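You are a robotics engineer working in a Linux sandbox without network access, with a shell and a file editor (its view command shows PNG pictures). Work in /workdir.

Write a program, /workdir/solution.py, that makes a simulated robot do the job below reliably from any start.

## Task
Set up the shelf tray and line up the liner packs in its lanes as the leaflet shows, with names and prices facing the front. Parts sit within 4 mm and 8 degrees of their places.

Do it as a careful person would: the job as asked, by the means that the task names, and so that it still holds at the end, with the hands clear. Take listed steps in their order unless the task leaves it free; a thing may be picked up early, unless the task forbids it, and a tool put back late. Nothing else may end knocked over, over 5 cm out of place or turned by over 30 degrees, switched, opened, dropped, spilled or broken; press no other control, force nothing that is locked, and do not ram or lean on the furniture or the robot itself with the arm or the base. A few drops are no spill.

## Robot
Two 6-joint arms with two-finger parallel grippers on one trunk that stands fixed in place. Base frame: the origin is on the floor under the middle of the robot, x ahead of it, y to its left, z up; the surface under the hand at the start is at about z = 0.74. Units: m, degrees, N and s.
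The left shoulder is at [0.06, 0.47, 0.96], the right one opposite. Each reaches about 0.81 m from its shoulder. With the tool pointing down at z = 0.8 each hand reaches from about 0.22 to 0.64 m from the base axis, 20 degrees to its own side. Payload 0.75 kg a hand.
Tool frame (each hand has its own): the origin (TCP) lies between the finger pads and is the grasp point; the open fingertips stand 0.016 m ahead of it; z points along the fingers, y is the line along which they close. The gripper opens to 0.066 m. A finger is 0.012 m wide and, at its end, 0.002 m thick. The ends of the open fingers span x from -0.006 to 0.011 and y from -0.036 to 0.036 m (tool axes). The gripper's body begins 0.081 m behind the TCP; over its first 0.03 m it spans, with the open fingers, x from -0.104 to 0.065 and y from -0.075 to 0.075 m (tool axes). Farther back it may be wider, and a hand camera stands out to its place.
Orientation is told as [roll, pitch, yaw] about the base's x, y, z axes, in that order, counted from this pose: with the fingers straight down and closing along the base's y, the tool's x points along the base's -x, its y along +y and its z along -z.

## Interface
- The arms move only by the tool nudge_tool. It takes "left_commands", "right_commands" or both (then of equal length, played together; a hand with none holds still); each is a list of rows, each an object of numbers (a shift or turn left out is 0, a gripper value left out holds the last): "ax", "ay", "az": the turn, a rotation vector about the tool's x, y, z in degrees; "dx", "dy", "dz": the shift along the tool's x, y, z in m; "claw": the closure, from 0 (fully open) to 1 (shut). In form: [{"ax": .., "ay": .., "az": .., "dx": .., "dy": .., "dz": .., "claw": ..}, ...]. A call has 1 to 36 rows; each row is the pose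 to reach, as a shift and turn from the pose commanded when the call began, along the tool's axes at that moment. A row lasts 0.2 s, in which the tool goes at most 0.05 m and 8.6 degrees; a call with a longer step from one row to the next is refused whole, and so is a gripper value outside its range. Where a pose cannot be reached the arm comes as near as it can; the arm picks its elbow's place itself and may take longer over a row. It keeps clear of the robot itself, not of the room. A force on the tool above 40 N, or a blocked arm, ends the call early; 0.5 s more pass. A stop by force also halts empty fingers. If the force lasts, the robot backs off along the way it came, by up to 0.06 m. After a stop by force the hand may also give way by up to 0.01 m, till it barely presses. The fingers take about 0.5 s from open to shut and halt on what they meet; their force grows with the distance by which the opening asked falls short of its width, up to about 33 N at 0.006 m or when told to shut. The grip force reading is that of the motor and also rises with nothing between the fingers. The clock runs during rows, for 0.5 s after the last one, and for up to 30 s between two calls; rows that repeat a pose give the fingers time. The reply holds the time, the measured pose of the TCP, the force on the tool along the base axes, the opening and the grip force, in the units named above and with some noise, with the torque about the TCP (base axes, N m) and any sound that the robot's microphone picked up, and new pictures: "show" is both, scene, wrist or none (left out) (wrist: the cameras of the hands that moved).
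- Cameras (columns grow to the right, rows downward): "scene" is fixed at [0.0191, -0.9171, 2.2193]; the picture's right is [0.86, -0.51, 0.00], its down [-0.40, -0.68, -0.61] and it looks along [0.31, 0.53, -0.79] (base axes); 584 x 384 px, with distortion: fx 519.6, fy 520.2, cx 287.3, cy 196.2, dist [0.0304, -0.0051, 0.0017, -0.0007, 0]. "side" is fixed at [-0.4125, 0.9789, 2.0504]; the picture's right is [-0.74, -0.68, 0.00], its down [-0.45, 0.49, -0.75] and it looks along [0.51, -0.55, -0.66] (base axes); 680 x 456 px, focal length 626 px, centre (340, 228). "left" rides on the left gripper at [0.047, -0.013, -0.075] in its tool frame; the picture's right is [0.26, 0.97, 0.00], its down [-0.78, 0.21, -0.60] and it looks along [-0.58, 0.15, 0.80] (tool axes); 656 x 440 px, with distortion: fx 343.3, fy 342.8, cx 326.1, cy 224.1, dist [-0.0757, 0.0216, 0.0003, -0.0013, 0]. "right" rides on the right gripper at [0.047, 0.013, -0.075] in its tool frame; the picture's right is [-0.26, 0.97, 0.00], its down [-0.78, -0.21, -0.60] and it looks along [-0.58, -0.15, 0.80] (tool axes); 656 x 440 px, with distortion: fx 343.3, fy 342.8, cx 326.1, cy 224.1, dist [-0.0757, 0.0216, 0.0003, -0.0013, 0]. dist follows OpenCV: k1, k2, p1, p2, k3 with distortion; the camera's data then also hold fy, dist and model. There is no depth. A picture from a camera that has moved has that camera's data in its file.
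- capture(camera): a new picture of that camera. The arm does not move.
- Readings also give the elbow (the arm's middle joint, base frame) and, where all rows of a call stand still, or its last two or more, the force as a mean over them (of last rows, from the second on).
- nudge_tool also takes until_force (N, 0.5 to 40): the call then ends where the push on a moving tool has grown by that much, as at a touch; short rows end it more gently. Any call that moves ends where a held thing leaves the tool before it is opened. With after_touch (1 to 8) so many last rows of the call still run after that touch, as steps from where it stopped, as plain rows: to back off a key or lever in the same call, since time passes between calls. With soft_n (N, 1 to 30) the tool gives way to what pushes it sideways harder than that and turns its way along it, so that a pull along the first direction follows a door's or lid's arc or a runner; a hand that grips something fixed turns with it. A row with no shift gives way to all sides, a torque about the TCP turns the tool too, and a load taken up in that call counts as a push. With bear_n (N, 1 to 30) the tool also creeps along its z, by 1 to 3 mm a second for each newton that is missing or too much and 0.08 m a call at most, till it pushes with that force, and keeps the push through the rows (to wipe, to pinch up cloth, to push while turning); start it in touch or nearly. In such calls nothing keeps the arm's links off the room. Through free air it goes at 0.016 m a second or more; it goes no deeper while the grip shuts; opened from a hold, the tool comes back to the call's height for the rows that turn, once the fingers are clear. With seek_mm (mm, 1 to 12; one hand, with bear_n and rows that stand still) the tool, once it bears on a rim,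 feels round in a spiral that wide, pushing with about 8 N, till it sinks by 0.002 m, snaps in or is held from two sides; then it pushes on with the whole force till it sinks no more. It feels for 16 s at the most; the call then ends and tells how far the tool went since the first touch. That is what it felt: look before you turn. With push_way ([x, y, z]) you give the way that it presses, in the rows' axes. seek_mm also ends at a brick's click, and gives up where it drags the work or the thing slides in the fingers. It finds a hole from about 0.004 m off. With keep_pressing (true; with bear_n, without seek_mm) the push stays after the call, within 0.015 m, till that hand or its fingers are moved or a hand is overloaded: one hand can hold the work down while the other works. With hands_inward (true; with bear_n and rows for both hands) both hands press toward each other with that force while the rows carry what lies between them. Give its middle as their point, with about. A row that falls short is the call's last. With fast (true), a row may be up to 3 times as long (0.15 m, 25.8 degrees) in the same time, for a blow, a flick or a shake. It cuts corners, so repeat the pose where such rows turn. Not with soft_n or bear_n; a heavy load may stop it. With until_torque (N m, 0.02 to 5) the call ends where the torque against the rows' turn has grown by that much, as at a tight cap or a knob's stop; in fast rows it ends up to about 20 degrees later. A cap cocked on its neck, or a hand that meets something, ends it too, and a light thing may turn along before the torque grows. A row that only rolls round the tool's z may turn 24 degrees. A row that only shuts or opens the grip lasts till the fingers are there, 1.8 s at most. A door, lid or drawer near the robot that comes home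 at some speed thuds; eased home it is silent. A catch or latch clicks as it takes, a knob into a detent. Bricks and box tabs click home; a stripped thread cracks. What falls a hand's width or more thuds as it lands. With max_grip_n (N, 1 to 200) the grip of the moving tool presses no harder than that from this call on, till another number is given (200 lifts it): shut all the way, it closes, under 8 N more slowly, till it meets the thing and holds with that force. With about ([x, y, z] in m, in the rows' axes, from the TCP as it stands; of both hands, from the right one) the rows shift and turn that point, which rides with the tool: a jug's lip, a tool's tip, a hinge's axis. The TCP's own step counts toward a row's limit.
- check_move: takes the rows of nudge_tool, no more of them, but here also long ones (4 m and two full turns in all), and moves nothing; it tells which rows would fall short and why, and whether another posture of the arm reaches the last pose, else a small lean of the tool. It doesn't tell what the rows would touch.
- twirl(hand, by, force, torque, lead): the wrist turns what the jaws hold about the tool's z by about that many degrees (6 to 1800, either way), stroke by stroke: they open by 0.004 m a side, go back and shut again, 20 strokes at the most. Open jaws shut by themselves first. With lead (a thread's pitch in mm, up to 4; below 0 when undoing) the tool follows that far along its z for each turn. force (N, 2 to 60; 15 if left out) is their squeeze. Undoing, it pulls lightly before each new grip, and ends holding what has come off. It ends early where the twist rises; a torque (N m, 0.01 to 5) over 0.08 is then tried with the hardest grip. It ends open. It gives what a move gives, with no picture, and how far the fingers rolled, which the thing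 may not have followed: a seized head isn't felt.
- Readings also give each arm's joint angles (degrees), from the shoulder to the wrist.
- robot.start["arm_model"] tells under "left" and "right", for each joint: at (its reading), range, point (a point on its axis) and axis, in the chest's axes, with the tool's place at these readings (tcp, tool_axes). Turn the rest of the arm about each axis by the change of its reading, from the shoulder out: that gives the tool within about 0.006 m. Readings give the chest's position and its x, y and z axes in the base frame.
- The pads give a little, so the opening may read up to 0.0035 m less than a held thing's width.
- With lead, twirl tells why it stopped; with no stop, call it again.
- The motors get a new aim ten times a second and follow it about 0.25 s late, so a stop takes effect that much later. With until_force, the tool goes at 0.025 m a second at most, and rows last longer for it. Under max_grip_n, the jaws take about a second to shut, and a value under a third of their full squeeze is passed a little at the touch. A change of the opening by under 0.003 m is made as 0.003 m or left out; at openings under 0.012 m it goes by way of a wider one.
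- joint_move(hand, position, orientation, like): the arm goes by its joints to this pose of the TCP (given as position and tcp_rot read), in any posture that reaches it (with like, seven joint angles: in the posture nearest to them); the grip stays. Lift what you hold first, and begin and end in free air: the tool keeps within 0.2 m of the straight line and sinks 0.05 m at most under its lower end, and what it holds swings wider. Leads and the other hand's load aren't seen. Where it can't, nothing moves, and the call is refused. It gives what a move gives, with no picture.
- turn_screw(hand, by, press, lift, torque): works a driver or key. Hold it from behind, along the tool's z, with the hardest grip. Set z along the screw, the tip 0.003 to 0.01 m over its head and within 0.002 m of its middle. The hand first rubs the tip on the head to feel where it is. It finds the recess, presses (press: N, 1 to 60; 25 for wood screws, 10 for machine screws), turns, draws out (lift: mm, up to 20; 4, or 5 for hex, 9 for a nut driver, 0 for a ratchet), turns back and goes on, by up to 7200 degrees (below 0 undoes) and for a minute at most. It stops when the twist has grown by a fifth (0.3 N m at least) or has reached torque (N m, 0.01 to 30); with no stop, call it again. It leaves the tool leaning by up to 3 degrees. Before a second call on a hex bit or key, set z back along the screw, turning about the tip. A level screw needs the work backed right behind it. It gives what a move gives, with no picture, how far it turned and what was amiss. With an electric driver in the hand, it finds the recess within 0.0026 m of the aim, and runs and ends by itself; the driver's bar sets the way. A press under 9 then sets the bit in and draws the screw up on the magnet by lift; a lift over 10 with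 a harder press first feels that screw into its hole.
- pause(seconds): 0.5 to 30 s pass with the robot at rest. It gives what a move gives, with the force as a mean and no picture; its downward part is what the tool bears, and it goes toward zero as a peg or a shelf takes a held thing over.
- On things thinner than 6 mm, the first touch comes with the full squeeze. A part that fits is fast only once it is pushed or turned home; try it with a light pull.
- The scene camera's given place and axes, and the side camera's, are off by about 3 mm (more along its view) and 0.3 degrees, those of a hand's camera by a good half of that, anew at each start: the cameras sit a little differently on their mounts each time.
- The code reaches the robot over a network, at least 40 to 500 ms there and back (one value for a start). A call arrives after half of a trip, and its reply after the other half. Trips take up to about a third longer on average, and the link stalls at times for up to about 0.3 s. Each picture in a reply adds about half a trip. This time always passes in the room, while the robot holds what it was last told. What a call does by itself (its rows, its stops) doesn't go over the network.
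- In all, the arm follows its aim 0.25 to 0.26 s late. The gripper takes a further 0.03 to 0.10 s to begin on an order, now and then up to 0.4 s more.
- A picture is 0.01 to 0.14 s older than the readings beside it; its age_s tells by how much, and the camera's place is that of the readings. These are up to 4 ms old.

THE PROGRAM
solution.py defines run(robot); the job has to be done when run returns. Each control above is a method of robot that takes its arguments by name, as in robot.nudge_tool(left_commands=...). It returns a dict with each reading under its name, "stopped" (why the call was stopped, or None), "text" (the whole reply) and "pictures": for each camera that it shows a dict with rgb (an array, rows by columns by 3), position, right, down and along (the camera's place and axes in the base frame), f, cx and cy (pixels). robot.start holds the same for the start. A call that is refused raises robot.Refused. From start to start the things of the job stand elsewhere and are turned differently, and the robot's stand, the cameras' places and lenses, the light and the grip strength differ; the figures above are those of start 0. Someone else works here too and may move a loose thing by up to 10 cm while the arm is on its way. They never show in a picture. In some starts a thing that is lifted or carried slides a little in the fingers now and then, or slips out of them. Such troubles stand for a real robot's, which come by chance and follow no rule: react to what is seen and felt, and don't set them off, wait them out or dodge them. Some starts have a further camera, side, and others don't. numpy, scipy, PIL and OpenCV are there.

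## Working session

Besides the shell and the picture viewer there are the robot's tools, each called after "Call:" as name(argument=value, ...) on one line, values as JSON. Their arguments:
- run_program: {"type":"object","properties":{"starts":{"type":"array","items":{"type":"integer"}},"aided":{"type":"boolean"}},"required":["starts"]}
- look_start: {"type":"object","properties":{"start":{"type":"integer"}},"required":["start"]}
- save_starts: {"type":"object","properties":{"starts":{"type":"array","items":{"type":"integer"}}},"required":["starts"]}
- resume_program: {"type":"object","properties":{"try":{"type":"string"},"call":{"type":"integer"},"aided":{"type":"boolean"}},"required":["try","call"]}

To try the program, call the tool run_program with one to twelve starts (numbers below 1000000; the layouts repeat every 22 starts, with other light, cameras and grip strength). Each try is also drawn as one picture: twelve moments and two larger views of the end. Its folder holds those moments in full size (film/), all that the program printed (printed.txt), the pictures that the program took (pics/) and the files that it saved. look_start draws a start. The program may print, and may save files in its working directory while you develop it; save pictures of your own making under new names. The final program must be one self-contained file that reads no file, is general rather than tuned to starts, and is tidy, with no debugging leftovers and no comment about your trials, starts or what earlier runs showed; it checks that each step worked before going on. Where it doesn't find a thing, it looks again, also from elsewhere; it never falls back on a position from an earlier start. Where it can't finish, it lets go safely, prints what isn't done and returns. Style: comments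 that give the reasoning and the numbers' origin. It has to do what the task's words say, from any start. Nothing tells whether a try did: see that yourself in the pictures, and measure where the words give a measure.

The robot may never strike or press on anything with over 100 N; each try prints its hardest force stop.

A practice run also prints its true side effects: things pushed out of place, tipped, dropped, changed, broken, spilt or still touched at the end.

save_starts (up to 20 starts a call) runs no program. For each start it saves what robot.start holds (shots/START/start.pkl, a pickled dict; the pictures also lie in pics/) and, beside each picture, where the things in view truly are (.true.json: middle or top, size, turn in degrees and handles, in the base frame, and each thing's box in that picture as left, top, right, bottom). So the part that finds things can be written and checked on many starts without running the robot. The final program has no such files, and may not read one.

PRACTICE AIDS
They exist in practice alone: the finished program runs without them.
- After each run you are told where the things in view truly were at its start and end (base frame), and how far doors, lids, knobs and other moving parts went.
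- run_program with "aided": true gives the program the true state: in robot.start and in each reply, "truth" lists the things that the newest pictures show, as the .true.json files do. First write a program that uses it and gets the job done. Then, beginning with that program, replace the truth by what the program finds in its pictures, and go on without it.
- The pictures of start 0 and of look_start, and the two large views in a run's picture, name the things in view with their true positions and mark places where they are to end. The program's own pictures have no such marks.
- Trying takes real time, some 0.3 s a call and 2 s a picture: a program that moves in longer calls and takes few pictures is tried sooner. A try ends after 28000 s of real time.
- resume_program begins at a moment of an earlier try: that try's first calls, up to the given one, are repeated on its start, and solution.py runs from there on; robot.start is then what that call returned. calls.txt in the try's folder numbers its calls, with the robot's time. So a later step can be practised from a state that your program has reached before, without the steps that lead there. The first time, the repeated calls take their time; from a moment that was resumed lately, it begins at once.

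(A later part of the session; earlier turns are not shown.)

View /workdir/v/a.png

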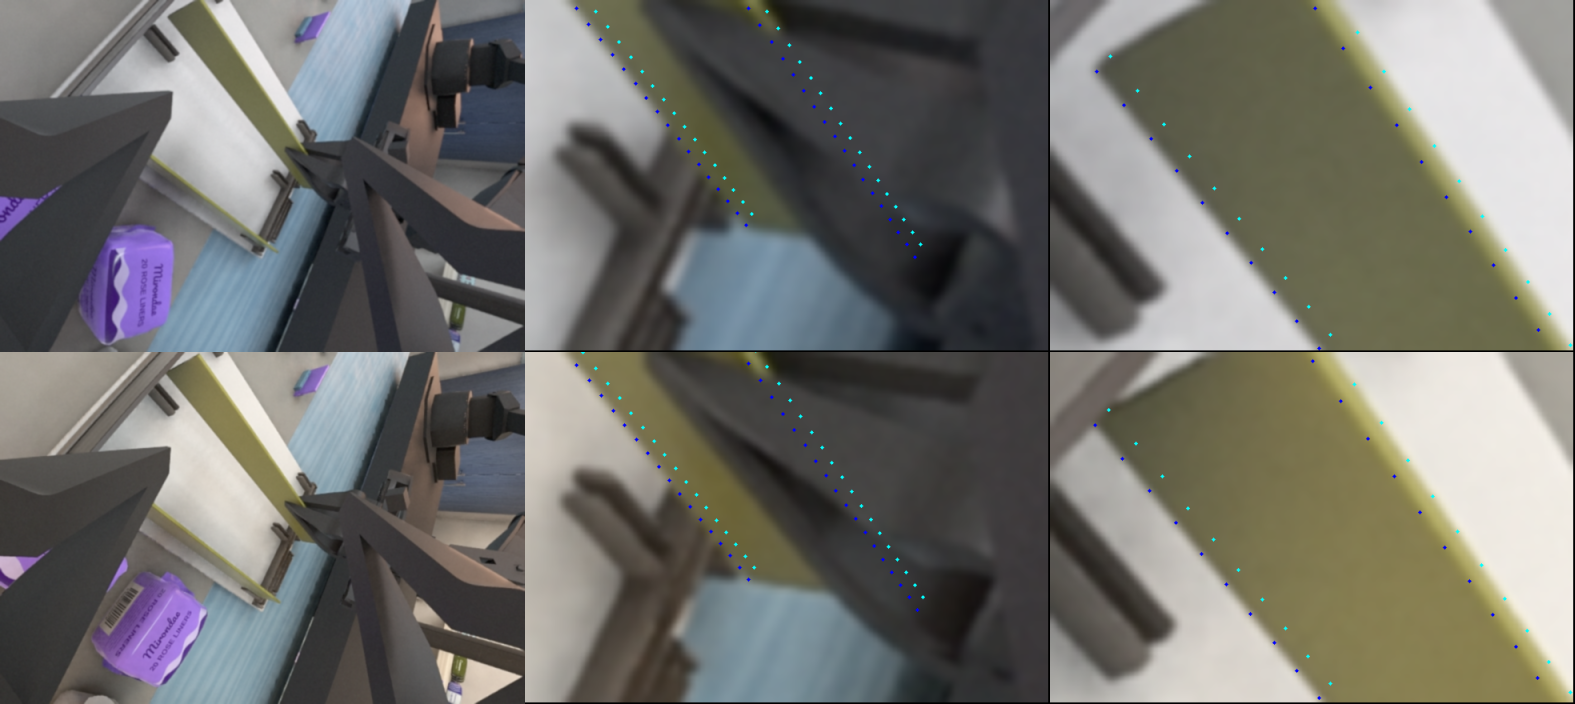

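```bash
cd /workdir; wc -l src/*.py; cat src/g_job.py
```

```text
    69 src/a_geo.py
   125 src/b_shape.py
   168 src/c_models.py
   283 src/d_fit.py
   172 src/e_find.py
   275 src/f_arm.py
   827 src/g_job.py
  1919 total


# ---------------------------------------------------------------- grips and places

PULL = 122 * MM         # brings the back slot within reach and leaves the tray's middle 45 mm inside the mat's edge
# The space over the mat and round it in which loose parts may stand, seen or not.
CROWD = Shape([(box((-270, 175), (-530, 530), (0, 66)), "film")], 1.0)
IN_STAND = spread((3, 2, 0.2), (2, 0.1, 1))
# A plate in the tray stands on its floor, in the slot or 6 mm beside it, or else has an end up on a rail.
ON_FLOOR, ON_RAIL = spread((2, 3, 0.5), (4, 0.2, 0.7)), spread((2, 2, 5), (4, 4, 0.7))
TRAY_STILL, TRAY_MOVED = spread((1, 1, 0.4), (0.1, 0.1, 0.3)), spread((40, 40, 0.4), (0.1, 0.1, 5))
# How far the fingers reach down a part: 20 mm as a rule, so that it stays in them if it slides a little. They are
# wedges, 2 mm thick plus 0.44 of the depth, and have 8 mm between packs, 14 behind the fence and 12 behind a ticket.
DEPTHS = {"back plate": 24 * MM, "fence": 14 * MM, "plain ticket": 14 * MM, "rose ticket": 14 * MM}
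SHALLOW = 9 * MM
# How far below its place a part is aimed; the soft arm presses with about 1 N for each mm.
PRESS = {"back plate": 7 * MM, "divider": 7 * MM, "plain pack": 1.5 * MM, "rose pack": 1.5 * MM}
# How far the fingers open to let go: 4 mm at the crowded front, and 3 more for a pack, which springs back by that.
RELEASE = {"back plate": 11 * MM, "divider": 11 * MM, "plain pack": 6 * MM, "rose pack": 6 * MM}
STOP, ASIDE = 5, 8          # the costs of setting a part down on its way and of moving a neighbour, as for awkward grips
SPREAD = 34 * MM        # the fingers' opening for pushing a pack: on its flat front, and clear of the dividers
SNUG = 1.2 * MM         # not worth a push
FIRM, GENTLE = 200, 15      # N: the full squeeze for plates; less for the soft packs


def grip(point, tilt, lean=0, flip=0):
    """The tool with its fingertips at a point, closing along y; tilt turns it about y, lean about x."""
    return pose(turn(Y, tilt) @ turn(X, lean) @ turn(Z, flip) @ DOWN, point) @ shift(*-TIP)


def grips(part, shallow=False):
    """Ways to take a part by its faces, with their costs.

    The hand tilts along the part, and holds a plate off centre, where the reach needs it. For a pack that is out
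    of reach otherwise, the hand also leans across it. A fallen pack is taken near its middle, from any side and
    across either of the two sizes that the hand spans, so that tilting the hand rolls it over.
    """
    if part.rest():
        found = [shift(z=part.height / 2) @ pose(R) @ grip((0, 0, 0), tilt, 0, flip) @ shift(z=-8 * MM)
                 for R, tilt, flip in itertools.product(RESTS[:2], range(0, 360, 5), (0, 180))]
        return np.array(found), np.zeros(len(found))
    depth = SHALLOW if shallow else DEPTHS.get(part.kind, 20 * MM)
    offsets = (-0.4, -0.3, -0.15, 0, 0.15, 0.3, 0.4) if part.length > 0.1 else (0,)
    leans = (0, -15, 15, -25, 25) if part.is_pack and not shallow else (0,)
    found = []
    for offset, tilt, lean, flip in itertools.product(offsets, range(-60, 61, 6), leans, (0, 180)):
        height = part.height - depth - part.thickness / 2 * np.sin(abs(lean) * DEG)
        found.append((grip((offset * part.length, 0, height), tilt, lean, flip), 8 * offset ** 2 + abs(lean) / 4))
    return [np.array(column) for column in zip(*found)]


def pushers(pack):
    """Ways to set both fingertips against a pack's front, halfway up; tilted, so that the wedges stay off it."""
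    return np.array([flat(0, -pack.thickness / 2 - 4.5 * MM, pack.height / 2, 90) @ grip((0, 0, 0), -tilt, 0, flip)
                     for flip, least in ((0, 24), (180, 12)) for tilt in range(least, 41, 4)])


class Place(Frame):
    """Where a part belongs in the tray, and the part that is meant for it."""

    def __init__(self, tray, kind, x, y, yaw=-90):
        super().__init__(flat(x * MM, y * MM, FLOOR * MM, yaw), tray)
        self.kind, self.part = kind, None
        # A pack is set down ahead of its place, where the fingers have room, but 4 mm short of the fence's rail.
        self.entry = shift(y=-min(12, x - PACK_X[-1] + 6) * MM * kind.endswith("pack"))
        # The fence goes in leaning forward, as its slot allows, which keeps the rear finger off the packs.
        if kind == "fence":
            self.entry = pose(turn(X, 6), 3 * MM * Z)

    def poses(self, entry=np.eye(4)):
        """Unprinted plates go in either way round."""
        printed = self.kind.endswith(("pack", "ticket"))
        return [self.world() @ entry @ flat(0, 0, 0, yaw) for yaw in ((0,) if printed else (0, 180))]

    def offset(self, part):
        """Shift and turn from the place to a part, at the height of its middle."""
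        up = shift(z=part.height / 2)
        return min((difference(T @ up, part.world() @ up) for T in self.poses()), key=lambda x: abs(x[5]))

    def filled(self, shift_mm=3.4, turn_deg=7):
        """Inside the 4 mm and 8 degrees asked for by what a picture may err; a plate has to be down at both ends."""
        if self.part is None:
            return False
        x = self.offset(self.part)
        return (np.linalg.norm(x[:2]) < shift_mm * MM and np.linalg.norm(x[3:]) < turn_deg * DEG
                and x[2] + abs(x[4]) * self.part.length / 2 < 5 * MM)

    def nearly_filled(self):
        """Whether a pack stands so near that it is lined up rather than lifted anew."""
        return self.kind.endswith("pack") and self.filled(25, 15)


def leaflet_steps(tray):
    """The places in the leaflet's order. Lanes fill from the back; the plain one is on the robot's left."""
    places = [Place(tray, "back plate", BACK_X, 0)]
    places += [Place(tray, "divider", (BACK_X + FENCE_X) / 2, y, 0) for y in (LANE, 0, -LANE)]
    lanes = (("plain", LANE / 2), ("rose", -LANE / 2))
    places += [Place(tray, name + " pack", x, y) for name, y in lanes for x in PACK_X]
    places += [Place(tray, "fence", FENCE_X, 0)]
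    return places + [Place(tray, name + " ticket", TICKET_X, y) for name, y in lanes]


# Camera orientations to choose from: every direction from 42 degrees up, and every roll about it.
AIM = unit(np.array([0, -0.17, 1]))     # the clearest part of the picture, just above the fingertips
SIGHTS = np.array([turn(Z, azimuth) @ turn(Y, 90 + elevation) @ turn(Z, roll) @ turn(X, -9.6)
                   for azimuth in range(0, 360, 20) for elevation in (84, 70, 56, 42) for roll in range(0, 360, 30)])


# ---------------------------------------------------------------- the job

class Job:
    def __init__(self, robot):
        self.robot = robot
        self.arms = [Arm(robot, "left"), Arm(robot, "right")]
        self.arms[0].other, self.arms[1].other = self.arms[::-1]
        self.tray = Frame(np.eye(4), None, tray_shape())
        self.mat = Frame(np.eye(4), self.tray, mat_shape())
        self.crowd = Frame(np.eye(4), self.mat, CROWD)
        self.parts, self.places = [], leaflet_steps(self.tray)
        self.home = None            # where the tray stood
        self.lost_at = None         # where a part was last known before it went missing
        self.searched = False       # whether it has been looked for since

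    def things(self, but=None):
        """Everything that stands on the table."""
        held = [arm.held for arm in self.arms]
        return [self.tray, self.mat] + [p for p in self.parts if p is not but and p not in held]

    def scene(self, arm):
        """Everything that an arm's camera may have in view."""
        return [self.tray, self.mat] + self.parts + arm.other.limbs()[:7]

    # ------------------------------------------------------------ going about

    def path(self, arm, goal):
        """A clear way in joint space: straight if possible, else bowed up and back by shoulder and elbow."""
        things, other = self.things() + [self.crowd], arm.other.limbs()

        def room(q):
            limbs = arm.limbs(q)
            return min(clearance(limbs, things, 12 * MM), clearance(limbs, other, 42 * MM) - 30 * MM)

        needed = min(room(arm.q), room(goal)) - 2 * MM
        for bow in ((0, 0), (-3, 0), (-6, 0), (-10, 0), (-15, 10), (-30, 25), (-45, 35), (-65, 45)):
            u = np.linspace(0, 1, int(max(np.abs(goal - arm.q).max() / 5, -bow[0] / 2)) + 3)[1:, None]
            u = (1 - np.cos(np.pi * u)) / 4 + u / 2         # eases in and out
            path = arm.q + (goal - arm.q) * u + np.sin(np.pi * u) * np.r_[0, bow, 0, 0, 0]
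            path[:-1] = np.clip(path[:-1], LOW - 4, HIGH + 4)
            if all(room(q) >= needed for q in path[:-1]):
                return path
        return None

    def travel(self, arm, goal):
        """Takes an arm over the parts to these joint angles. Ends early if what it holds slips out."""
        arm.rise()
        for _ in range(4):
            if not arm.command_known:
                arm.jump(arm.q - play(arm.side, arm.q)[0])
            path = self.path(arm, goal)
            if path is None and not self.parked(arm.other):
                self.park(arm.other)
                path = self.path(arm, goal)
            if path is None:
                break
            if arm.follow(path) or self.dropped(arm):
                return
        raise Stuck(f"the {arm.name} arm finds no way")

    def rest(self, arm):
        return solve(arm.side, pose(DOWN, (0.3, 0.5 * arm.side, 1.03)))

    def parked(self, arm):
        return np.abs(arm.q - self.rest(arm)).max() < 6

    def park(self, arm):
        if not self.parked(arm):
            self.travel(arm, self.rest(arm))

    def dropped(self, arm):
        """Notes it if the held part has left the fingers."""
        lost = arm.held is not None and (not arm.grips(arm.held.span(inv(arm.held.T))) or "left the tool" in (arm.stop or ""))
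        if lost:
            self.forget(arm.held)
        return lost

    def forget(self, part):
        self.lost_at, self.searched = np.r_[part.world()[:2, 3], MAT_TOP + 35 * MM], False
        self.parts.remove(part)
        for place in self.places:
            if place.part is part:
                place.part = None
        for arm in self.arms:
            if arm.held is part:
                arm.held = None

    # ------------------------------------------------------------ looking

    def viewpoint(self, arm, points, distance, dislike, avoid=(), keep_off=()):
        """Joint angles from which the camera sees most of the points; dislike rates the directions of sight."""
        rotations, farther = np.tile(SIGHTS, (3, 1, 1)), np.repeat((0, 0.3, 0.7), len(SIGHTS))
        sights = rotations @ AIM
        eyes = points.mean(0) - sights * distance * (1 + farther[:, None])
        tools = np.tile(np.eye(4), (len(eyes), 1, 1))
        tools[:, :3, :3], tools[:, :3, 3] = rotations, eyes
        tools = tools @ inv(arm.mount)
        cost = arm.strain(tools) + dislike(sights) + 1.4 * farther + np.abs(solve(arm.side, tools) - arm.q).max(1) / 300
        for eye in avoid:
            cost += 2 * np.exp(-((eyes - eye) ** 2).sum(1) / 0.07 ** 2)
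        rotations, eyes, tools, cost = (a[cost < np.inf] for a in (rotations, eyes, tools, cost))
        other = arm.other.limbs()[:7] + list(keep_off)
        seen = arm.lens.shows(arm.lens.pixels((points - eyes[:, None]) @ rotations))
        for k, point in enumerate(points):
            seen[:, k] &= cast(self.parts + other, point, eyes - point)[0] > 1
        for k in np.argsort(cost + 4 * (1 - seen.mean(1))):
            q = arm.joints(tools[k])
            limbs = arm.limbs(q)
            if (clearance(limbs, other + arm.other.limbs()[7:], 0.06) >= 0.06
                    and clearance(limbs, self.things() + [self.crowd], 0.03) >= 0.03):
                return q
        raise Stuck(f"the {arm.name} camera finds no viewpoint")

    def look(self, arm, *aim, **limits):
        if arm.claw:
            arm.open(OPEN)
        self.travel(arm, self.viewpoint(arm, *aim, **limits))
        return arm.view()

    def tray_points(self):
        """Places on the tray's rim and rails, whose outlines tell where it is."""
        return apply(self.tray.T, np.r_[box((-140, -70, 0, 70, 140), (-102, 102), (FLOOR,)),
                                        box((-140, -100, 120), (-50, 0, 50), (RAIL_TOP,))])

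    def locate_tray(self):
        """A first estimate from whichever camera shows the tray. From here on it defines where things are."""
        for arm in self.arms:
            arm.jump(self.rest(arm))
        for camera in ("scene", "side"):
            if camera in self.robot.start["pictures"]:
                if find_tray(View(self.robot.capture(camera=camera)["pictures"][camera]), self.tray, self.things()):
                    return
        for y, arm in itertools.product((0.1, -0.05), self.arms):
            arm.jump(solve(arm.side, pose(DOWN, (0.32, y * arm.side, 1.05))))
            found = find_tray(arm.view(), self.tray, self.things())
            arm.jump(self.rest(arm))
            if found:
                return
        raise Stuck("the tray isn't to be seen")

    def calibrate(self, arm):
        """The readings are off by up to 12 mm and 6 degrees; pictures of the tray from varied postures mend that."""
        self.park(arm.other)
        used, eyes = 0, []
        for batch in range(3):
            shots = []
            for k in range(6 if batch else 8):
                # Round the arm's side of the tray, steeply and flatly in turn.
                way = turn(Z, -arm.side * (0, 75, 30, 110)[k % 4]) @ turn(Y, (45, 80, 62)[k % 3]) @ X
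                self.travel(arm, self.viewpoint(arm, self.tray_points(), 0.25, lambda s: 8 * (1 - s @ way), avoid=eyes))
                shots.append((arm.picture(), arm.q))
                eyes.append(apply(arm.tool.T, arm.mount[:3, 3]))
            if used or arm.fit_mount([picture for picture, _ in shots]):
                used += sum(arm.learn(*shot, self.tray, self.scene(arm)) for shot in shots)
            if used >= 6:
                return
        raise Stuck(f"the {arm.name} camera doesn't make out the tray")

    def see_tray(self, view, arm):
        return any(Fit(view, [self.tray], self.scene(arm), self.tray, prior, least=0.65).good
                   for prior in (TRAY_STILL, TRAY_STILL * (5, 5, 1, 1, 1, 5) * (5, 5, 1, 1, 1, 5), TRAY_MOVED))

    def base_under(self, T):
        return self.tray if np.abs(apply(inv(self.tray.T), T[:3, 3])[:2] / (0.146, 0.102)).max() < 1 else self.mat

    def measure(self, view, arm, part):
        """Moves a part to where a picture shows it. Returns whether it is there."""
        scene, in_tray = self.scene(arm), self.base_under(part.world()) is self.tray
        if part.is_pack and part is arm.held:       # its print tells where its top is, but hardly how it is tilted
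            return not part.rest() and fit_print(view, part, scene, spread((2, 0.05, 2), 0.02)) > 0
< truncated lines 288-538 >
...ueeze:
            arm.open(24 * MM)
        else:
            arm.line(shift(-5 * MM) @ arm.tool.T)
        arm.line(shift(z=LIFT) @ arm.tool.T)
        self.check_tray(arm.other, swept, again=True)

    def drag(self, arm, goal, G):
        """Leads the tray with the tool at G in it. Its friction holds the soft joints back, which is made up for."""
        start, way = self.tray.T, difference(self.tray.T, goal)
        legs = int(np.linalg.norm(way[:3]) / 0.025) + 1
        for share in np.arange(1, legs + 1) / legs:
            aim = start @ step(way * share) @ G
            if not arm.line(aim, pace=8 * MM, learn=False):
                break
            aim[2, 3] += np.clip(arm.tool.T[2, 3] - aim[2, 3], -3 * MM, 3 * MM)      # else the fingers bear on the mat
            arm.drag += np.clip(0.7 * (arm.q - arm.joints(aim)), -1.5, 1.5)
        T = arm.tool.T @ inv(G)
        self.tray.T = flat(*T[:2, 3], MAT_TOP, yaw_of(T))
        return not arm.stop

    def check_tray(self, arm, keep_off=(), again=False):
        """Measures the tray from up to three viewpoints; again, first from where the camera is."""
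        eyes = []
        for k in range(-again, 3):
            view = arm.view() if k < 0 else self.look(arm, self.tray_points(), 0.27, lambda s: 3 * (1 + s[:, 2]),
                                                      avoid=eyes, keep_off=keep_off)
            if self.see_tray(view, arm):
                return
            eyes.append(view.eye())
        raise Stuck("the tray isn't to be seen")

    def pull_tray(self):
        """No hand reaches the back slot where the tray stands, so it is drawn nearer by the middle divider's rails."""
        goal = self.home @ shift(-PULL)
        handles = np.array([grip((-0.1, 0, 9 * MM), tilt, 0, flip) for tilt in (-16, -22, -28) for flip in (0, 180)])
        for _ in range(3):
            if np.abs(difference(goal, self.tray.T) / (0.008, 0.012, 1, 1, 1, 5 * DEG)).max() < 1:
                return
            self.drag_tray(goal, handles, squeeze=True)
        raise Stuck("the tray doesn't come nearer")

    def push_tray(self):
        """Both open fingertips against the front rails push the tray back to where it stood, without turning it."""
        handles = np.array([grip((-0.149, 0, 8 * MM), tilt, 0, flip) for tilt in (-4, -8, -12, -16) for flip in (0, 180)])
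        for near in (4, 4, 4, 10, 25):      # mm; the parts' places go with the tray, so near is good enough
            if difference(self.home, self.tray.T)[0] > -near * MM:
                return
            self.drag_tray(self.home, handles, squeeze=False)
        raise Stuck("the tray doesn't go back")

    # ------------------------------------------------------------ moving a part

    def grasp(self, arm, part, G):
        """Closes the fingers on a part. Returns whether it is between them; if not, the hand is up again."""
        self.park(arm.other)
        if arm.claw:
            arm.open(OPEN)
        # Someone may have moved it meanwhile. From over the grip, the camera sees a pack well but a plate edge on.
        upright_pack = part.is_pack and not part.rest()
        if upright_pack:
            self.travel(arm, arm.joints(shift(z=LIFT) @ part.world() @ G))
        if not (upright_pack and self.measure(arm.view(), arm, part) or self.check(arm, part)):
            return False
        T, span = part.world() @ G, part.span(G)
        self.travel(arm, arm.joints(shift(z=LIFT) @ T))
        gaps = np.linspace(OPEN, span + 3 * MM, 4) if part.is_pack else (24 * MM, 14 * MM, 8 * MM)
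        gap = next((gap for gap in gaps if not self.blockers(arm.hand(T, gap), part, part.world(), 1.5 * MM)), gaps[-1])
        arm.open(gap)
        top = apply(part.world(), part.shape.corners)[:, 2].max()
        there = arm.settle(shift(z=top + 10 * MM - apply(T, TIP)[2]) @ T, TIP[None], np.clip((gap - span) / 4, 1 * MM, 2 * MM))
        if there and upright_pack and T[2, 0] > -0.35:       # unless the camera's view is grazing
            there = self.measure(arm.view(), arm, part) and np.linalg.norm(difference(T, part.world() @ G)[:3]) < 5 * MM
        there = there and arm.settle(T, TIP[None], 1.5 * MM, pace=8 * MM)
        held = inv(arm.tool.T) @ part.world()
        if there:
            arm.shut(GENTLE if part.is_pack else FIRM)
        if not (there and arm.grips(span)):
            arm.open(gap)
            arm.rise()
            if part.rest() or there and part.is_pack:       # it is gone, or lies otherwise than it seemed
                self.forget(part)
            return False
        # The fingers turn the part's faces square to them and centre it, but tip a pack by only a fifth of their lean.
        face = np.abs(G[:3, 1]).argmax()
        normal = unit(G[face, :3] * (0.8, 1, 0.8))
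        held = shift(*TIP) @ pose(turn(np.cross(held[:3, face], normal), 1 / DEG)) @ shift(*-TIP) @ held
        held[1, 3] += (TIP - apply(held, part.height / 2 * Z)) @ normal / normal[1]
        arm.origin = part.world()
        part.T, part.parent, part.shape, arm.held = held, arm.tool, SHAPES[part.kind, False], part
        return True

    def put(self, arm, part, goal):
        """Sets the held part down at a pose in the tray or on the mat, and lets go."""
        base, watcher = self.base_under(goal), arm.other
        goal = Frame(inv(base.world()) @ goal, base)

        def tool(height):
            return shift(z=height) @ goal.world() @ inv(part.T)

        def watched(views):
            """The other hand's camera measures the tray, and a held plate against it."""
            return any(self.see_tray(view, watcher) and self.measure(view, watcher, part) for view in views)

        self.travel(arm, arm.joints(tool(LIFT)))
        low = arm.limbs(arm.joints(tool(0)))[:7]
        for attempt in range(6):
            if arm.held is None or self.dropped(arm):
                return
            if part.is_pack:
                view = arm.view()
                if base is self.tray and not self.see_tray(view, arm) and attempt:
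                    self.check_tray(watcher, low)
                self.measure(view, arm, part)
                arm.settle(tool(0.07), part.ends(), 1.5 * MM)
            elif attempt % 3 == 0:
                arm.line(tool(0.035))
                watched(self.views_of(watcher, part, low))
            # A plate that has missed its slot twice is aimed a little to either side.
            aside = shift(*goal.world()[:3, 1] * (0, 0, 1.2, -1.2, 0, 0)[attempt] * MM)
            arm.settle(aside @ tool(0.017), part.ends(), 0.7 * MM, pace=8 * MM)
            if self.dropped(arm):
                return
            arm.line(aside @ tool(-PRESS.get(part.kind, 4 * MM)), pace=4 * MM, learn=False)
            if self.dropped(arm):
                return
            if not part.is_pack:
                watched([watcher.view()])
            # On a rail a plate would stand 12 mm high, and beside one 6 mm to the side.
            miss = arm.miss(tool(0), part.ends())
            if np.abs(miss[:, 2]).max() < 7 * MM and (part.is_pack or np.abs(miss @ goal.world()[:3, 1]).max() < 3 * MM):
                return self.release(arm, part, goal.world())
            arm.line(tool(LIFT if part.is_pack else 0.022))
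        raise Stuck(f"the {part.kind} doesn't go down")

    def release(self, arm, part, T):
        """Lets go of a part that should now stand at T, and looks where it does."""
        arm.open(arm.gap + RELEASE.get(part.kind, 4 * MM))
        arm.held = None
        part.put(T, self.tray if self.base_under(T) is self.tray else None)
        arm.line(shift(z=0.024) @ arm.tool.T, pace=5 * MM, learn=False)
        arm.line(shift(z=LIFT - 0.024) @ arm.tool.T)
        arm.rise()
        if part.is_pack:
            self.check(arm, part)
        else:
            self.check(arm.other, part, [arm.other.view()], next((p for p in self.places if p.part is part), None))

    def push(self, place, arm, G):
        """Pushes a pack back into its place with both fingertips, which also square it."""
        part, back = place.part, shift(*-7 * MM * place.world()[:3, 1])
        touch = part.world() @ G
        self.park(arm.other)
        # A push can't be taken back. The first one stops well short and tells exactly where the fingers meet the pack.
        for short in (3 * MM, 0, 0):
            if place.offset(part)[1] > -short - SNUG:
                continue
            aim = place.world() @ shift(place.offset(part)[0], -short)
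            arm.open(SPREAD)
            self.travel(arm, arm.joints(shift(z=LIFT) @ back @ touch))
            arm.line(shift(z=0.04) @ back @ touch)
            if arm.settle(back @ touch, TIP[None], 1.5 * MM, pace=8 * MM):
                arm.line(touch, pace=4 * MM)
                arm.line(aim @ inv(part.world()) @ touch, pace=3 * MM)
                touch = arm.tool.T
                part.put(aim, self.tray)
                arm.line(back @ touch)
            arm.line(shift(z=LIFT) @ arm.tool.T)
            if not self.check(arm, part):
                return

    def slide(self, part, goal):
        """Shifts a pack in the tray by some millimetres, held by its top only: a deeper finger has no room."""
        way, goal = inv(part.world()) @ goal, Frame(inv(self.tray.T) @ goal, self.tray)
        for arm, G in self.easiest(grips(part, shallow=True)[0], part.world(), goal.world())[:1]:
            if self.grasp(arm, part, G):
                # The way to go was measured against the tray; where it starts, the hand's own camera tells best.
                aim = goal.world().copy()
                if np.linalg.norm(difference(aim, arm.origin @ way)[:2]) < 5 * MM:
                    aim[:2, 3] = (arm.origin @ way)[:2, 3]
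                arm.settle(shift(z=1 * MM) @ aim @ inv(part.T), part.ends(), 0.7 * MM, pace=4 * MM)
                self.release(arm, part, part.world())

    def line_up(self, place):
        """Brings a pack the last millimetres: sideways in the fingers where they have room, then back by pushing."""
        for enough in (1.8, 2.2, 2.6, 3):       # mm aside; less is asked each time, as every touch is also a risk
            if place.filled(enough + 0.4) or not place.nearly_filled():
                return
            part, T = place.part, place.part.world()
            pusher = next(((arm, G) for arm, G in self.easiest(pushers(part), T, place.world())
                           if not self.blockers(arm.hand(T @ shift(y=-7 * MM) @ G, SPREAD), part, T, 1.5 * MM)), None)
            aside, behind = place.offset(part)[:2]
            if pusher and abs(aside) < enough * MM and behind < -SNUG:
                self.push(place, *pusher)
            else:
                self.slide(part, place.world() @ place.entry if pusher else place.world())

    def carry(self, part, arm, G, goal):
        """Picks a part up and sets it down at a pose."""
        goal = inv(self.tray.T) @ goal
        if self.grasp(arm, part, G):
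            arm.line(shift(z=0.02) @ arm.tool.T, pace=6 * MM, learn=False)      # slowly out of the stand
            if not self.dropped(arm):
                arm.line(shift(z=LIFT - 0.02) @ arm.tool.T)
            if not self.dropped(arm):
                self.put(arm, part, self.tray.T @ goal)
        else:
            for arm in self.arms:       # the next grip had better be another one
                arm.whim += 0.7

    def free_hands(self):
        """After a step that failed: sets down what is held, if need be right below, and lifts the hands."""
        for arm in self.arms:
            if arm.held and not self.dropped(arm):
                try:
                    self.put(arm, arm.held, arm.origin)
                except (Stuck, self.robot.Refused):
                    if arm.held:
                        arm.line(shift(z=MAT_TOP - arm.held.world()[2, 3]) @ arm.tool.T, pace=5 * MM, learn=False)
                        arm.open(min(arm.gap + 10 * MM, OPEN))
                        self.forget(arm.held)
            arm.rise()

    def insist(self, action, *arguments):
        """Does a step; if it gets stuck, frees the hands and tries it twice more, in other poses."""
        for whim in (0, 1.5, 4):
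            for arm in self.arms:
                arm.whim = whim
            try:
                return action(*arguments)
            except (Stuck, self.robot.Refused) as error:
                trouble = error
                self.free_hands()
        raise trouble

    def fill(self, place):
        """Brings a part to its place and sees that it sits there."""
        for _ in range(10):
            if place.filled():
                return
            if not self.searched:
                self.survey()
            if not place.nearly_filled():
                self.carry(*self.next_leg(place))
            if place.nearly_filled():
                self.line_up(place)
                if place.filled(6):     # a near miss doesn't hold up the rest; the next look over comes back to it
                    return
        if not place.filled():
            raise Stuck(f"the {place.kind} doesn't come to sit in its place")

    def complete(self, places):
        """Fills places in their order, then looks them over, since a hand may have brushed what was in before."""
        for _ in range(3):
            for place in places:
                self.insist(self.fill, place)
            self.insist(self.inspect, places)
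            if all(place.filled() for place in places):
                return

    def inspect(self, places):
        """Measures the parts anew, but for the back plate and the dividers, which the packs hide and hem in."""
        arm = self.arms[bool(self.tray.T[1, 3] < 0)]
        self.park(arm.other)
        self.check_tray(arm)
        for place in places:
            if place.part and place.kind not in ("back plate", "divider"):
                self.check(arm, place.part, place=place)

    def prepare(self):
        self.locate_tray()
        self.home = self.tray.T
        self.mat.put(self.tray.T @ shift(2 * MM))
        for arm in self.arms:
            self.insist(self.calibrate, arm)
        self.insist(self.survey)

    def assemble(self):
        self.prepare()
        self.insist(self.pull_tray)
        self.complete(self.places[:-3])
        self.insist(self.push_tray)     # by its front rails, while these are still empty
        self.complete(self.places)


def run(robot):
    job = Job(robot)
    try:
        job.assemble()
    except (Stuck, robot.Refused) as trouble:
        print(f"Not finished: {trouble}.")
    try:
        job.free_hands()
        for arm in job.arms:
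            job.park(arm)
    except (Stuck, robot.Refused) as trouble:
        print(f"The hands aren't back at rest: {trouble}.")
    open_places = [place.kind for place in job.places if not place.filled()]
    print(f"Not in place: {', '.join(open_places)}." if open_places else "All parts are in their places.")
```

```bash
cd /workdir; cat src/f_arm.py
```

```text
# ---------------------------------------------------------------- the arms

# The arms' build, as in robot.start["arm_model"]. Joint angles (degrees) are counted alike for both arms.
SHOULDER = np.array([0.06, 0.47, 0.96])
UPPER, FORE, HAND, BEND = 0.30594, 0.3, 0.1997, 11.31
FLANGE = np.array([[0.0, 0, 1], [0, 1, 0], [-1, 0, 0]])
# Inside the joints' ranges. An elbow straighter than 39 degrees turns the joints' friction into a force reading
# near the 40 N stop, and a wrist straighter than 18 is close to its singular pose.
LOW = np.array([-120, -70, 39, -110, 18, -165])
HIGH = np.array([120, 66, 140, 110, 118, 165])
SLACK = np.array([8, 4, 8, 8, 7, 8])    # how far a move that was planned inside these limits may still pass them
LIFT = 85 * MM          # carries a part's underside over the tallest one, the 70 mm back plate
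# Spread of what the readings don't know: joint zeros (degrees), the shoulder's place (m) and lean (degrees),
# sag of joints 2 to 5 (degrees per N m), lengths of upper arm and forearm, and the fingers' place (m).
UNKNOWN = np.r_[[2.5] * 6, [7 * MM] * 3, [0.3] * 2, [0.3] * 4, [1.5 * MM] * 5]
RANDOM = np.random.default_rng(0)


class Stuck(Exception):
    """A step that can't be done."""


def chain(side, q, stretch=(0, 0)):
    """The poses of upper arm, forearm and tool; the links run along their x."""
    upper = pose(turn(Z, q[0]) @ turn(Y, q[1] + BEND - 90), SHOULDER * (1, side, 1))
    fore = upper @ pose(turn(Y, q[2] - BEND), (UPPER + stretch[0]) * X)
    wrist = pose(turn(X, q[3]) @ turn(Y, q[4]) @ turn(X, q[5]) @ FLANGE, (FORE + stretch[1]) * X)
    return upper, fore, fore @ wrist @ shift(z=HAND)


def solve(side, T):
    """Joint angles for one tool pose or an array of them; out of reach, the elbow comes out straight."""
    x, y, z = (T[..., :3, k] for k in range(3))
    w = T[..., :3, 3] - HAND * z - SHOULDER * (1, side, 1)
    swing, d = np.arctan2(w[..., 1], w[..., 0]), np.linalg.norm(w, axis=-1)
    bend = np.arccos(np.clip((d * d - UPPER ** 2 - FORE ** 2) / (2 * UPPER * FORE), -1, 1))
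    lean = np.arccos(w[..., 2] / d) - np.arctan2(FORE * np.sin(bend), UPPER + FORE * np.cos(bend))
    ahead = np.stack([np.sin(lean + bend) * np.cos(swing), np.sin(lean + bend) * np.sin(swing), np.cos(lean + bend)], -1)
    across = np.stack([-np.sin(swing), np.cos(swing), 0 * swing], -1)
    q = [swing, lean - BEND * DEG, bend + BEND * DEG,
         np.arctan2((across * z).sum(-1), (np.cross(across, ahead) * z).sum(-1)),
         np.arccos(np.clip((ahead * z).sum(-1), -1, 1)), np.arctan2((ahead * y).sum(-1), -(ahead * x).sum(-1))]
    return np.stack(q, -1) / DEG


def levers(side, q):
    """How far out the elbow, the wrist and the tool's direction bear on joints 2 to 5 under gravity."""
    upper, fore, tool = chain(side, q)
    axes = np.array([upper[:3, 1], upper[:3, 1], fore[:3, 0], fore[:3, :3] @ turn(X, q[3])[:, 1]])
    return axes @ np.cross(Z, [UPPER * upper[:3, 0], FORE * fore[:3, 0], tool[:3, 2]]).T


def true_pose(side, q, errors):
    zero, place, lean, sag, stretch, tip = np.split(errors, [6, 9, 11, 15, 17])
    # Torque (N m) from about 1 kg each of upper arm, forearm and hand.
    torque = (levers(side, q) * [(24, 14, 0.8), (0, 14, 0.8), (0, 0, 0.8), (0, 0, 0.8)]).sum(1)
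    shoulder = shift(*SHOULDER * (1, side, 1))
    stand = shoulder @ pose(turn(np.r_[lean, 0], 1), place) @ inv(shoulder)
    return stand @ chain(side, q + zero + np.r_[0, sag * torque, 0], stretch)[2] @ shift(*tip)


def play(side, q):
    """Where each joint comes to rest from its command: the middle, and how far it trails that either way.

    Gravity sets the middle and friction the trail, which grows with the shoulder's load (fitted to slow sweeps).
    """
    arms = levers(side, q)
    load = arms[0] @ (1, 0.75, 0.07) - 0.4
    return (np.array([0, 1.33 + 3.2 * load, 0.45, 0.5 * arms[2, 2], -0.08 + 0.6 * arms[3, 2], 0]),
            np.array([0.16, 1.15 + 1.9 * load, 0.43, 0.17, 0.28, 0.18]))


class Arm:
    """An arm that is steered by where its tool truly is."""

    def __init__(self, robot, name):
        self.robot, self.name, self.side = robot, name, 1 if name == "left" else -1
        self.errors, self.doubt = np.zeros(len(UNKNOWN)), np.diag(UNKNOWN ** 2)
        self.tool, self.mount = Frame(np.eye(4)), camera_mount(self.side)
        self.bias = np.zeros((2, 6))        # what play() misses of the middle and of the trail
        self.drag = np.zeros(6)             # how far a load holds the joints back
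        self.other, self.claw, self.stop = None, 0.0, None
        self.whim = 0       # chance in the choice of poses, so that a step that failed is tried another way
        self.held, self.origin = None, None     # the part in the fingers, and where it stood
        self.read(robot.start)
        self.command, self.command_known = self.q, False
        self.lens = self.view(robot.start["pictures"][name])
        # The place given with a picture is that of the readings, but for a fixed shift in the base frame.
        self.camera_shift = camera_pose(robot.start["pictures"][name])[:3, 3] - (chain(self.side, self.q)[2] @ self.mount)[:3, 3]

    def read(self, reply):
        for arm in filter(None, (self, self.other)):
            R = Rotation.from_euler("xyz", reply[arm.name + "_tcp_rot"], degrees=True).as_matrix() @ DOWN
            arm.gap = reply[arm.name + "_finger_gap"]
            arm.read_pose(pose(R, reply[arm.name + "_position"]))

    def read_pose(self, T):
        self.q = solve(self.side, T)
        self.tool.T = self.pose_at(self.q)

    def pose_at(self, q):
        return true_pose(self.side, q, self.errors)

    def joints(self, T):
        """The joint readings at which the tool truly has this pose."""
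        wanted = solve(self.side, T)
        q = wanted - self.errors[:6]
        for _ in range(3):
            q = q + (wanted - solve(self.side, self.pose_at(q)) + 180) % 360 - 180
        return q

    def strain(self, T):
        """A cost for each of an array of tool poses: low with room to spare, infinite beyond the limits."""
        q = solve(self.side, shift(*-self.errors[6:9]) @ T) - self.errors[:6]
        room = np.minimum(q - LOW, HIGH - q)
        cost = 2 * (np.maximum(1 - room / (10, 6, 14, 20, 15, 25), 0) ** 2).sum(-1)
        # The wrist keeps off the trunk, and the hand's body off the robot's stand (check_move: x 0.175, z 0.86).
        wrist = T[..., :3, 3] - HAND * T[..., :3, 2]
        x, _, z = np.moveaxis(T[..., :3, :3] @ box((-115, 65), (-75, 75), (-125, -81)).T + T[..., :3, 3:], -2, 0)
        clear = (np.hypot(wrist[..., 0], wrist[..., 1]) > 0.22) & ((x > 0.185) | (z > 0.885)).all(-1)
        return np.where((room.min(-1) > 0) & clear, cost + self.whim * RANDOM.random(cost.shape), np.inf)

    def hand(self, T=None, gap=None):
        """The hand as things, now or at another pose: both fingertips, both knuckles, the body."""
        tool, gap = Frame(self.tool.T if T is None else T), self.gap if gap is None else gap
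        fingers = [Frame(shift(y=s * gap / 2), tool, FINGERS[s][k]) for k in (0, 1) for s in (-1, 1)]
        return fingers + [Frame(np.eye(4), tool, BODY)]

    def limbs(self, q=None):
        """The whole arm as things, with what it holds."""
        q = self.q if q is None else q
        T = self.pose_at(q)
        things = self.hand(T) + [Frame(link, None, LINK) for link in chain(self.side, q)[:2]]
        return things + ([Frame(T @ self.held.T, None, self.held.shape)] if self.held else [])

    # ------------------------------------------------------------ seeing

    def picture(self):
        """A new picture. Its camera data update the pose, since the wrist creeps a little after a move."""
        picture = self.robot.capture(camera=self.name)["pictures"][self.name]
        self.read_pose(shift(*-self.camera_shift) @ camera_pose(picture) @ inv(camera_mount(self.side)))
        return picture

    def view(self, picture=None):
        view = View(picture or self.picture(), Frame(self.mount, Frame(self.tool.T)))
        view.hide(self.hand()[:4])
        return view

    def fit_mount(self, pictures):
        """Finds the camera's place on the hand from the open fingers, which stay sharp in the pictures' mean."""
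        mean = dict(pictures[0], rgb=np.mean([p["rgb"] for p in pictures], 0))
        view, hand = View(mean, Frame(camera_mount(self.side))), self.hand(np.eye(4), OPEN)
        view.hide([Frame(finger.T, None, Shape([(finger.shape.corners[:8], "robot")])) for finger in hand[2:4]])
        backdrop = Frame(np.eye(4), None, Shape([(box((-3e3, 3e3), (-3e3, 3e3), (500, 510)), "mat")], 9.0))
        good = Fit(view, hand[:2], hand[:2] + [backdrop], view.frame, spread(1.4, 0.12), least=0.5).good
        self.mount = view.frame.T
        return good

    def learn(self, picture, q, tray, scene):
        """Improves the estimate of the arm's errors from a picture of the tray (a Kalman filter's step)."""
        self.tool.T = T = self.pose_at(q)
        view = self.view(picture)
        G = np.array([difference(T, true_pose(self.side, q, self.errors + 1e-3 * e)) / (1e-3 * e.sum())
                      for e in np.diag(UNKNOWN)]).T
        prior = G @ self.doubt @ G.T + spread(0.2, 0.04)
        fit = Fit(view, [tray], scene, view.frame.parent, prior, least=0.7)
        good = fit.good and fit.count > 120
        if good:
            gain = self.doubt @ G.T @ np.linalg.inv(prior)
            change = gain @ fit.moved
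            self.errors = self.errors + change
            # A twentieth of the change stays in doubt, as the step is only linear.
            self.doubt = self.doubt - gain @ (prior - fit.covariance) @ gain.T + np.diag((change / 20) ** 2)
        self.tool.T = self.pose_at(self.q)
        return good

    # ------------------------------------------------------------ moving

    def jump(self, q):
        """Moves by joint_move, after which the commanded pose is known exactly. For free air only."""
        T = chain(self.side, q)[2]
        angles = Rotation.from_matrix(T[:3, :3] @ DOWN).as_euler("xyz", degrees=True)
        like = np.insert(q * (-self.side, 1, 1, -self.side, 1, -self.side), 2, 0)
        reply = self.robot.joint_move(hand=self.name, position=T[:3, 3].tolist(), orientation=angles.tolist(),
                                      like=like.tolist())
        self.read(reply)
        self.command, self.command_known = (self.q, False) if reply["stopped"] else (q, True)

    def send(self, commands, **options):
        """Plays joint commands as rows of nudge_tool. Returns whether all of them ran."""
        rows, at = [], self.command
        for command in commands:
            x = difference(chain(self.side, at)[2], chain(self.side, command)[2])
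            n = int(max(np.linalg.norm(x[:3]) / 0.04, np.linalg.norm(x[3:]) / (7.5 * DEG))) + 1     # a row's limits
            rows += list(np.linspace(at, command, n + 1)[1:])
            at = command
        for first in range(0, len(rows), 36):
            start, part = chain(self.side, self.command)[2], rows[first:first + 36]
            steps = [difference(start, chain(self.side, q)[2]) / (1, 1, 1, DEG, DEG, DEG) for q in part]
            plain = [dict(zip(("dx", "dy", "dz", "ax", "ay", "az"), x.tolist()), claw=self.claw) for x in steps]
            reply = self.robot.nudge_tool(**{self.name + "_commands": plain}, **options)
            self.read(reply)
            self.command, self.stop = part[-1], reply["stopped"]
            if self.stop:       # the next rows count from where the tool has come to rest
                self.command, self.command_known = self.q, False
                return False
            if any("out of reach" in key for key in reply):
                self.command, self.command_known = self.q - play(self.side, self.q)[0], False
                raise Stuck(f"the {self.name} arm falls short")
        return True

    def follow(self, path, learn=True):
        """Leads the joints through these readings, each commanded beyond its aim by the play of its direction."""
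        moves = np.abs(path - self.q).max(0) > (0.05, 0.08, 0.1, 0.15, 0.15, 0.15)      # else not worth a move
        q, commands = self.q, []
        for aim in np.where(moves, path, self.q):
            way = np.sign(aim - q)
            middle, trail = play(self.side, aim)
            middle = middle + self.drag + self.bias[0]
            lag = middle - way * (trail + self.bias[1])
            commands += [aim - lag] if commands else [q - lag, aim - lag]       # takes up the play before moving
            q = aim
        # The last row puts each command in the middle of its play, where the joint neither creeps nor is jogged.
        if not self.send(commands + commands[-1:] * 2 + [q - middle]):
            return False
        if learn:       # slowly, since most of a single miss is chance
            self.bias += 0.07 * np.clip(self.q - q, -0.4, 0.4) * [np.abs(way), -way]
        return True

    def line(self, T, pace=15 * MM, learn=True):
        """Moves the tool straight to a pose, by pace a row."""
        start, x = self.tool.T, difference(self.tool.T, T)
        n = int(max(np.linalg.norm(x[:3]) / pace, np.linalg.norm(x[3:]) / (5 * DEG))) + 1
        path = np.array([self.joints(start @ step(x * (k + 1) / n)) for k in range(n)])
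        if (np.minimum(path - LOW, HIGH - path) < np.minimum(np.minimum(self.q - LOW, HIGH - self.q) - 1, -SLACK)).any():
            raise Stuck(f"the {self.name} arm doesn't reach")
        return self.follow(path, learn)

    def miss(self, T, points):
        """How far points that ride with the tool (tool axes) are from where they would be with the tool at T."""
        return apply(self.tool.T, points) - apply(T, points)

    def settle(self, T, points, within, pace=15 * MM):
        """Moves to a pose in free air and corrects until the points are within that distance, seen from above."""
        for _ in range(5):
            self.line(T, pace)
            miss = self.miss(T, points)
            blocked = self.stop or miss[:, 2].max() > 9 * MM       # free moves end up to 6 mm high
            if blocked or (np.linalg.norm(miss[:, :2], axis=1).max() < within and np.abs(miss[:, 2]).max() < 2 * within):
                break
        return not self.stop and np.linalg.norm(miss, axis=1).max() < 4 * within

    def rise(self):
        """Lifts the fingertips, and what they hold, straight up until they are over all parts."""
        for _ in range(4):      # friction in the joints can stop a move
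            lowest = min(apply(thing.world(), thing.shape.corners)[:, 2].min()
                         for thing in filter(None, self.hand()[:2] + [self.held]))
            if lowest > MAT_TOP + LIFT - 10 * MM:
                return
            self.line(shift(z=MAT_TOP + LIFT - lowest) @ self.tool.T)
        raise Stuck(f"the {self.name} hand doesn't come up")

    def grips(self, span):
        """Whether the opening fits a part of that size: a 3 mm plate reads 1.9 mm, and empty fingers 0."""
        return max(span - 9 * MM, 0.8 * MM) < self.gap < span + 5.5 * MM

    def open(self, gap):
        self.claw = float(np.clip(1 - gap / OPEN, 0, 1))
        self.send([self.command] * 2)

    def shut(self, force):
        self.claw = 1.0
        self.send([self.command] * 4, max_grip_n=force)
```

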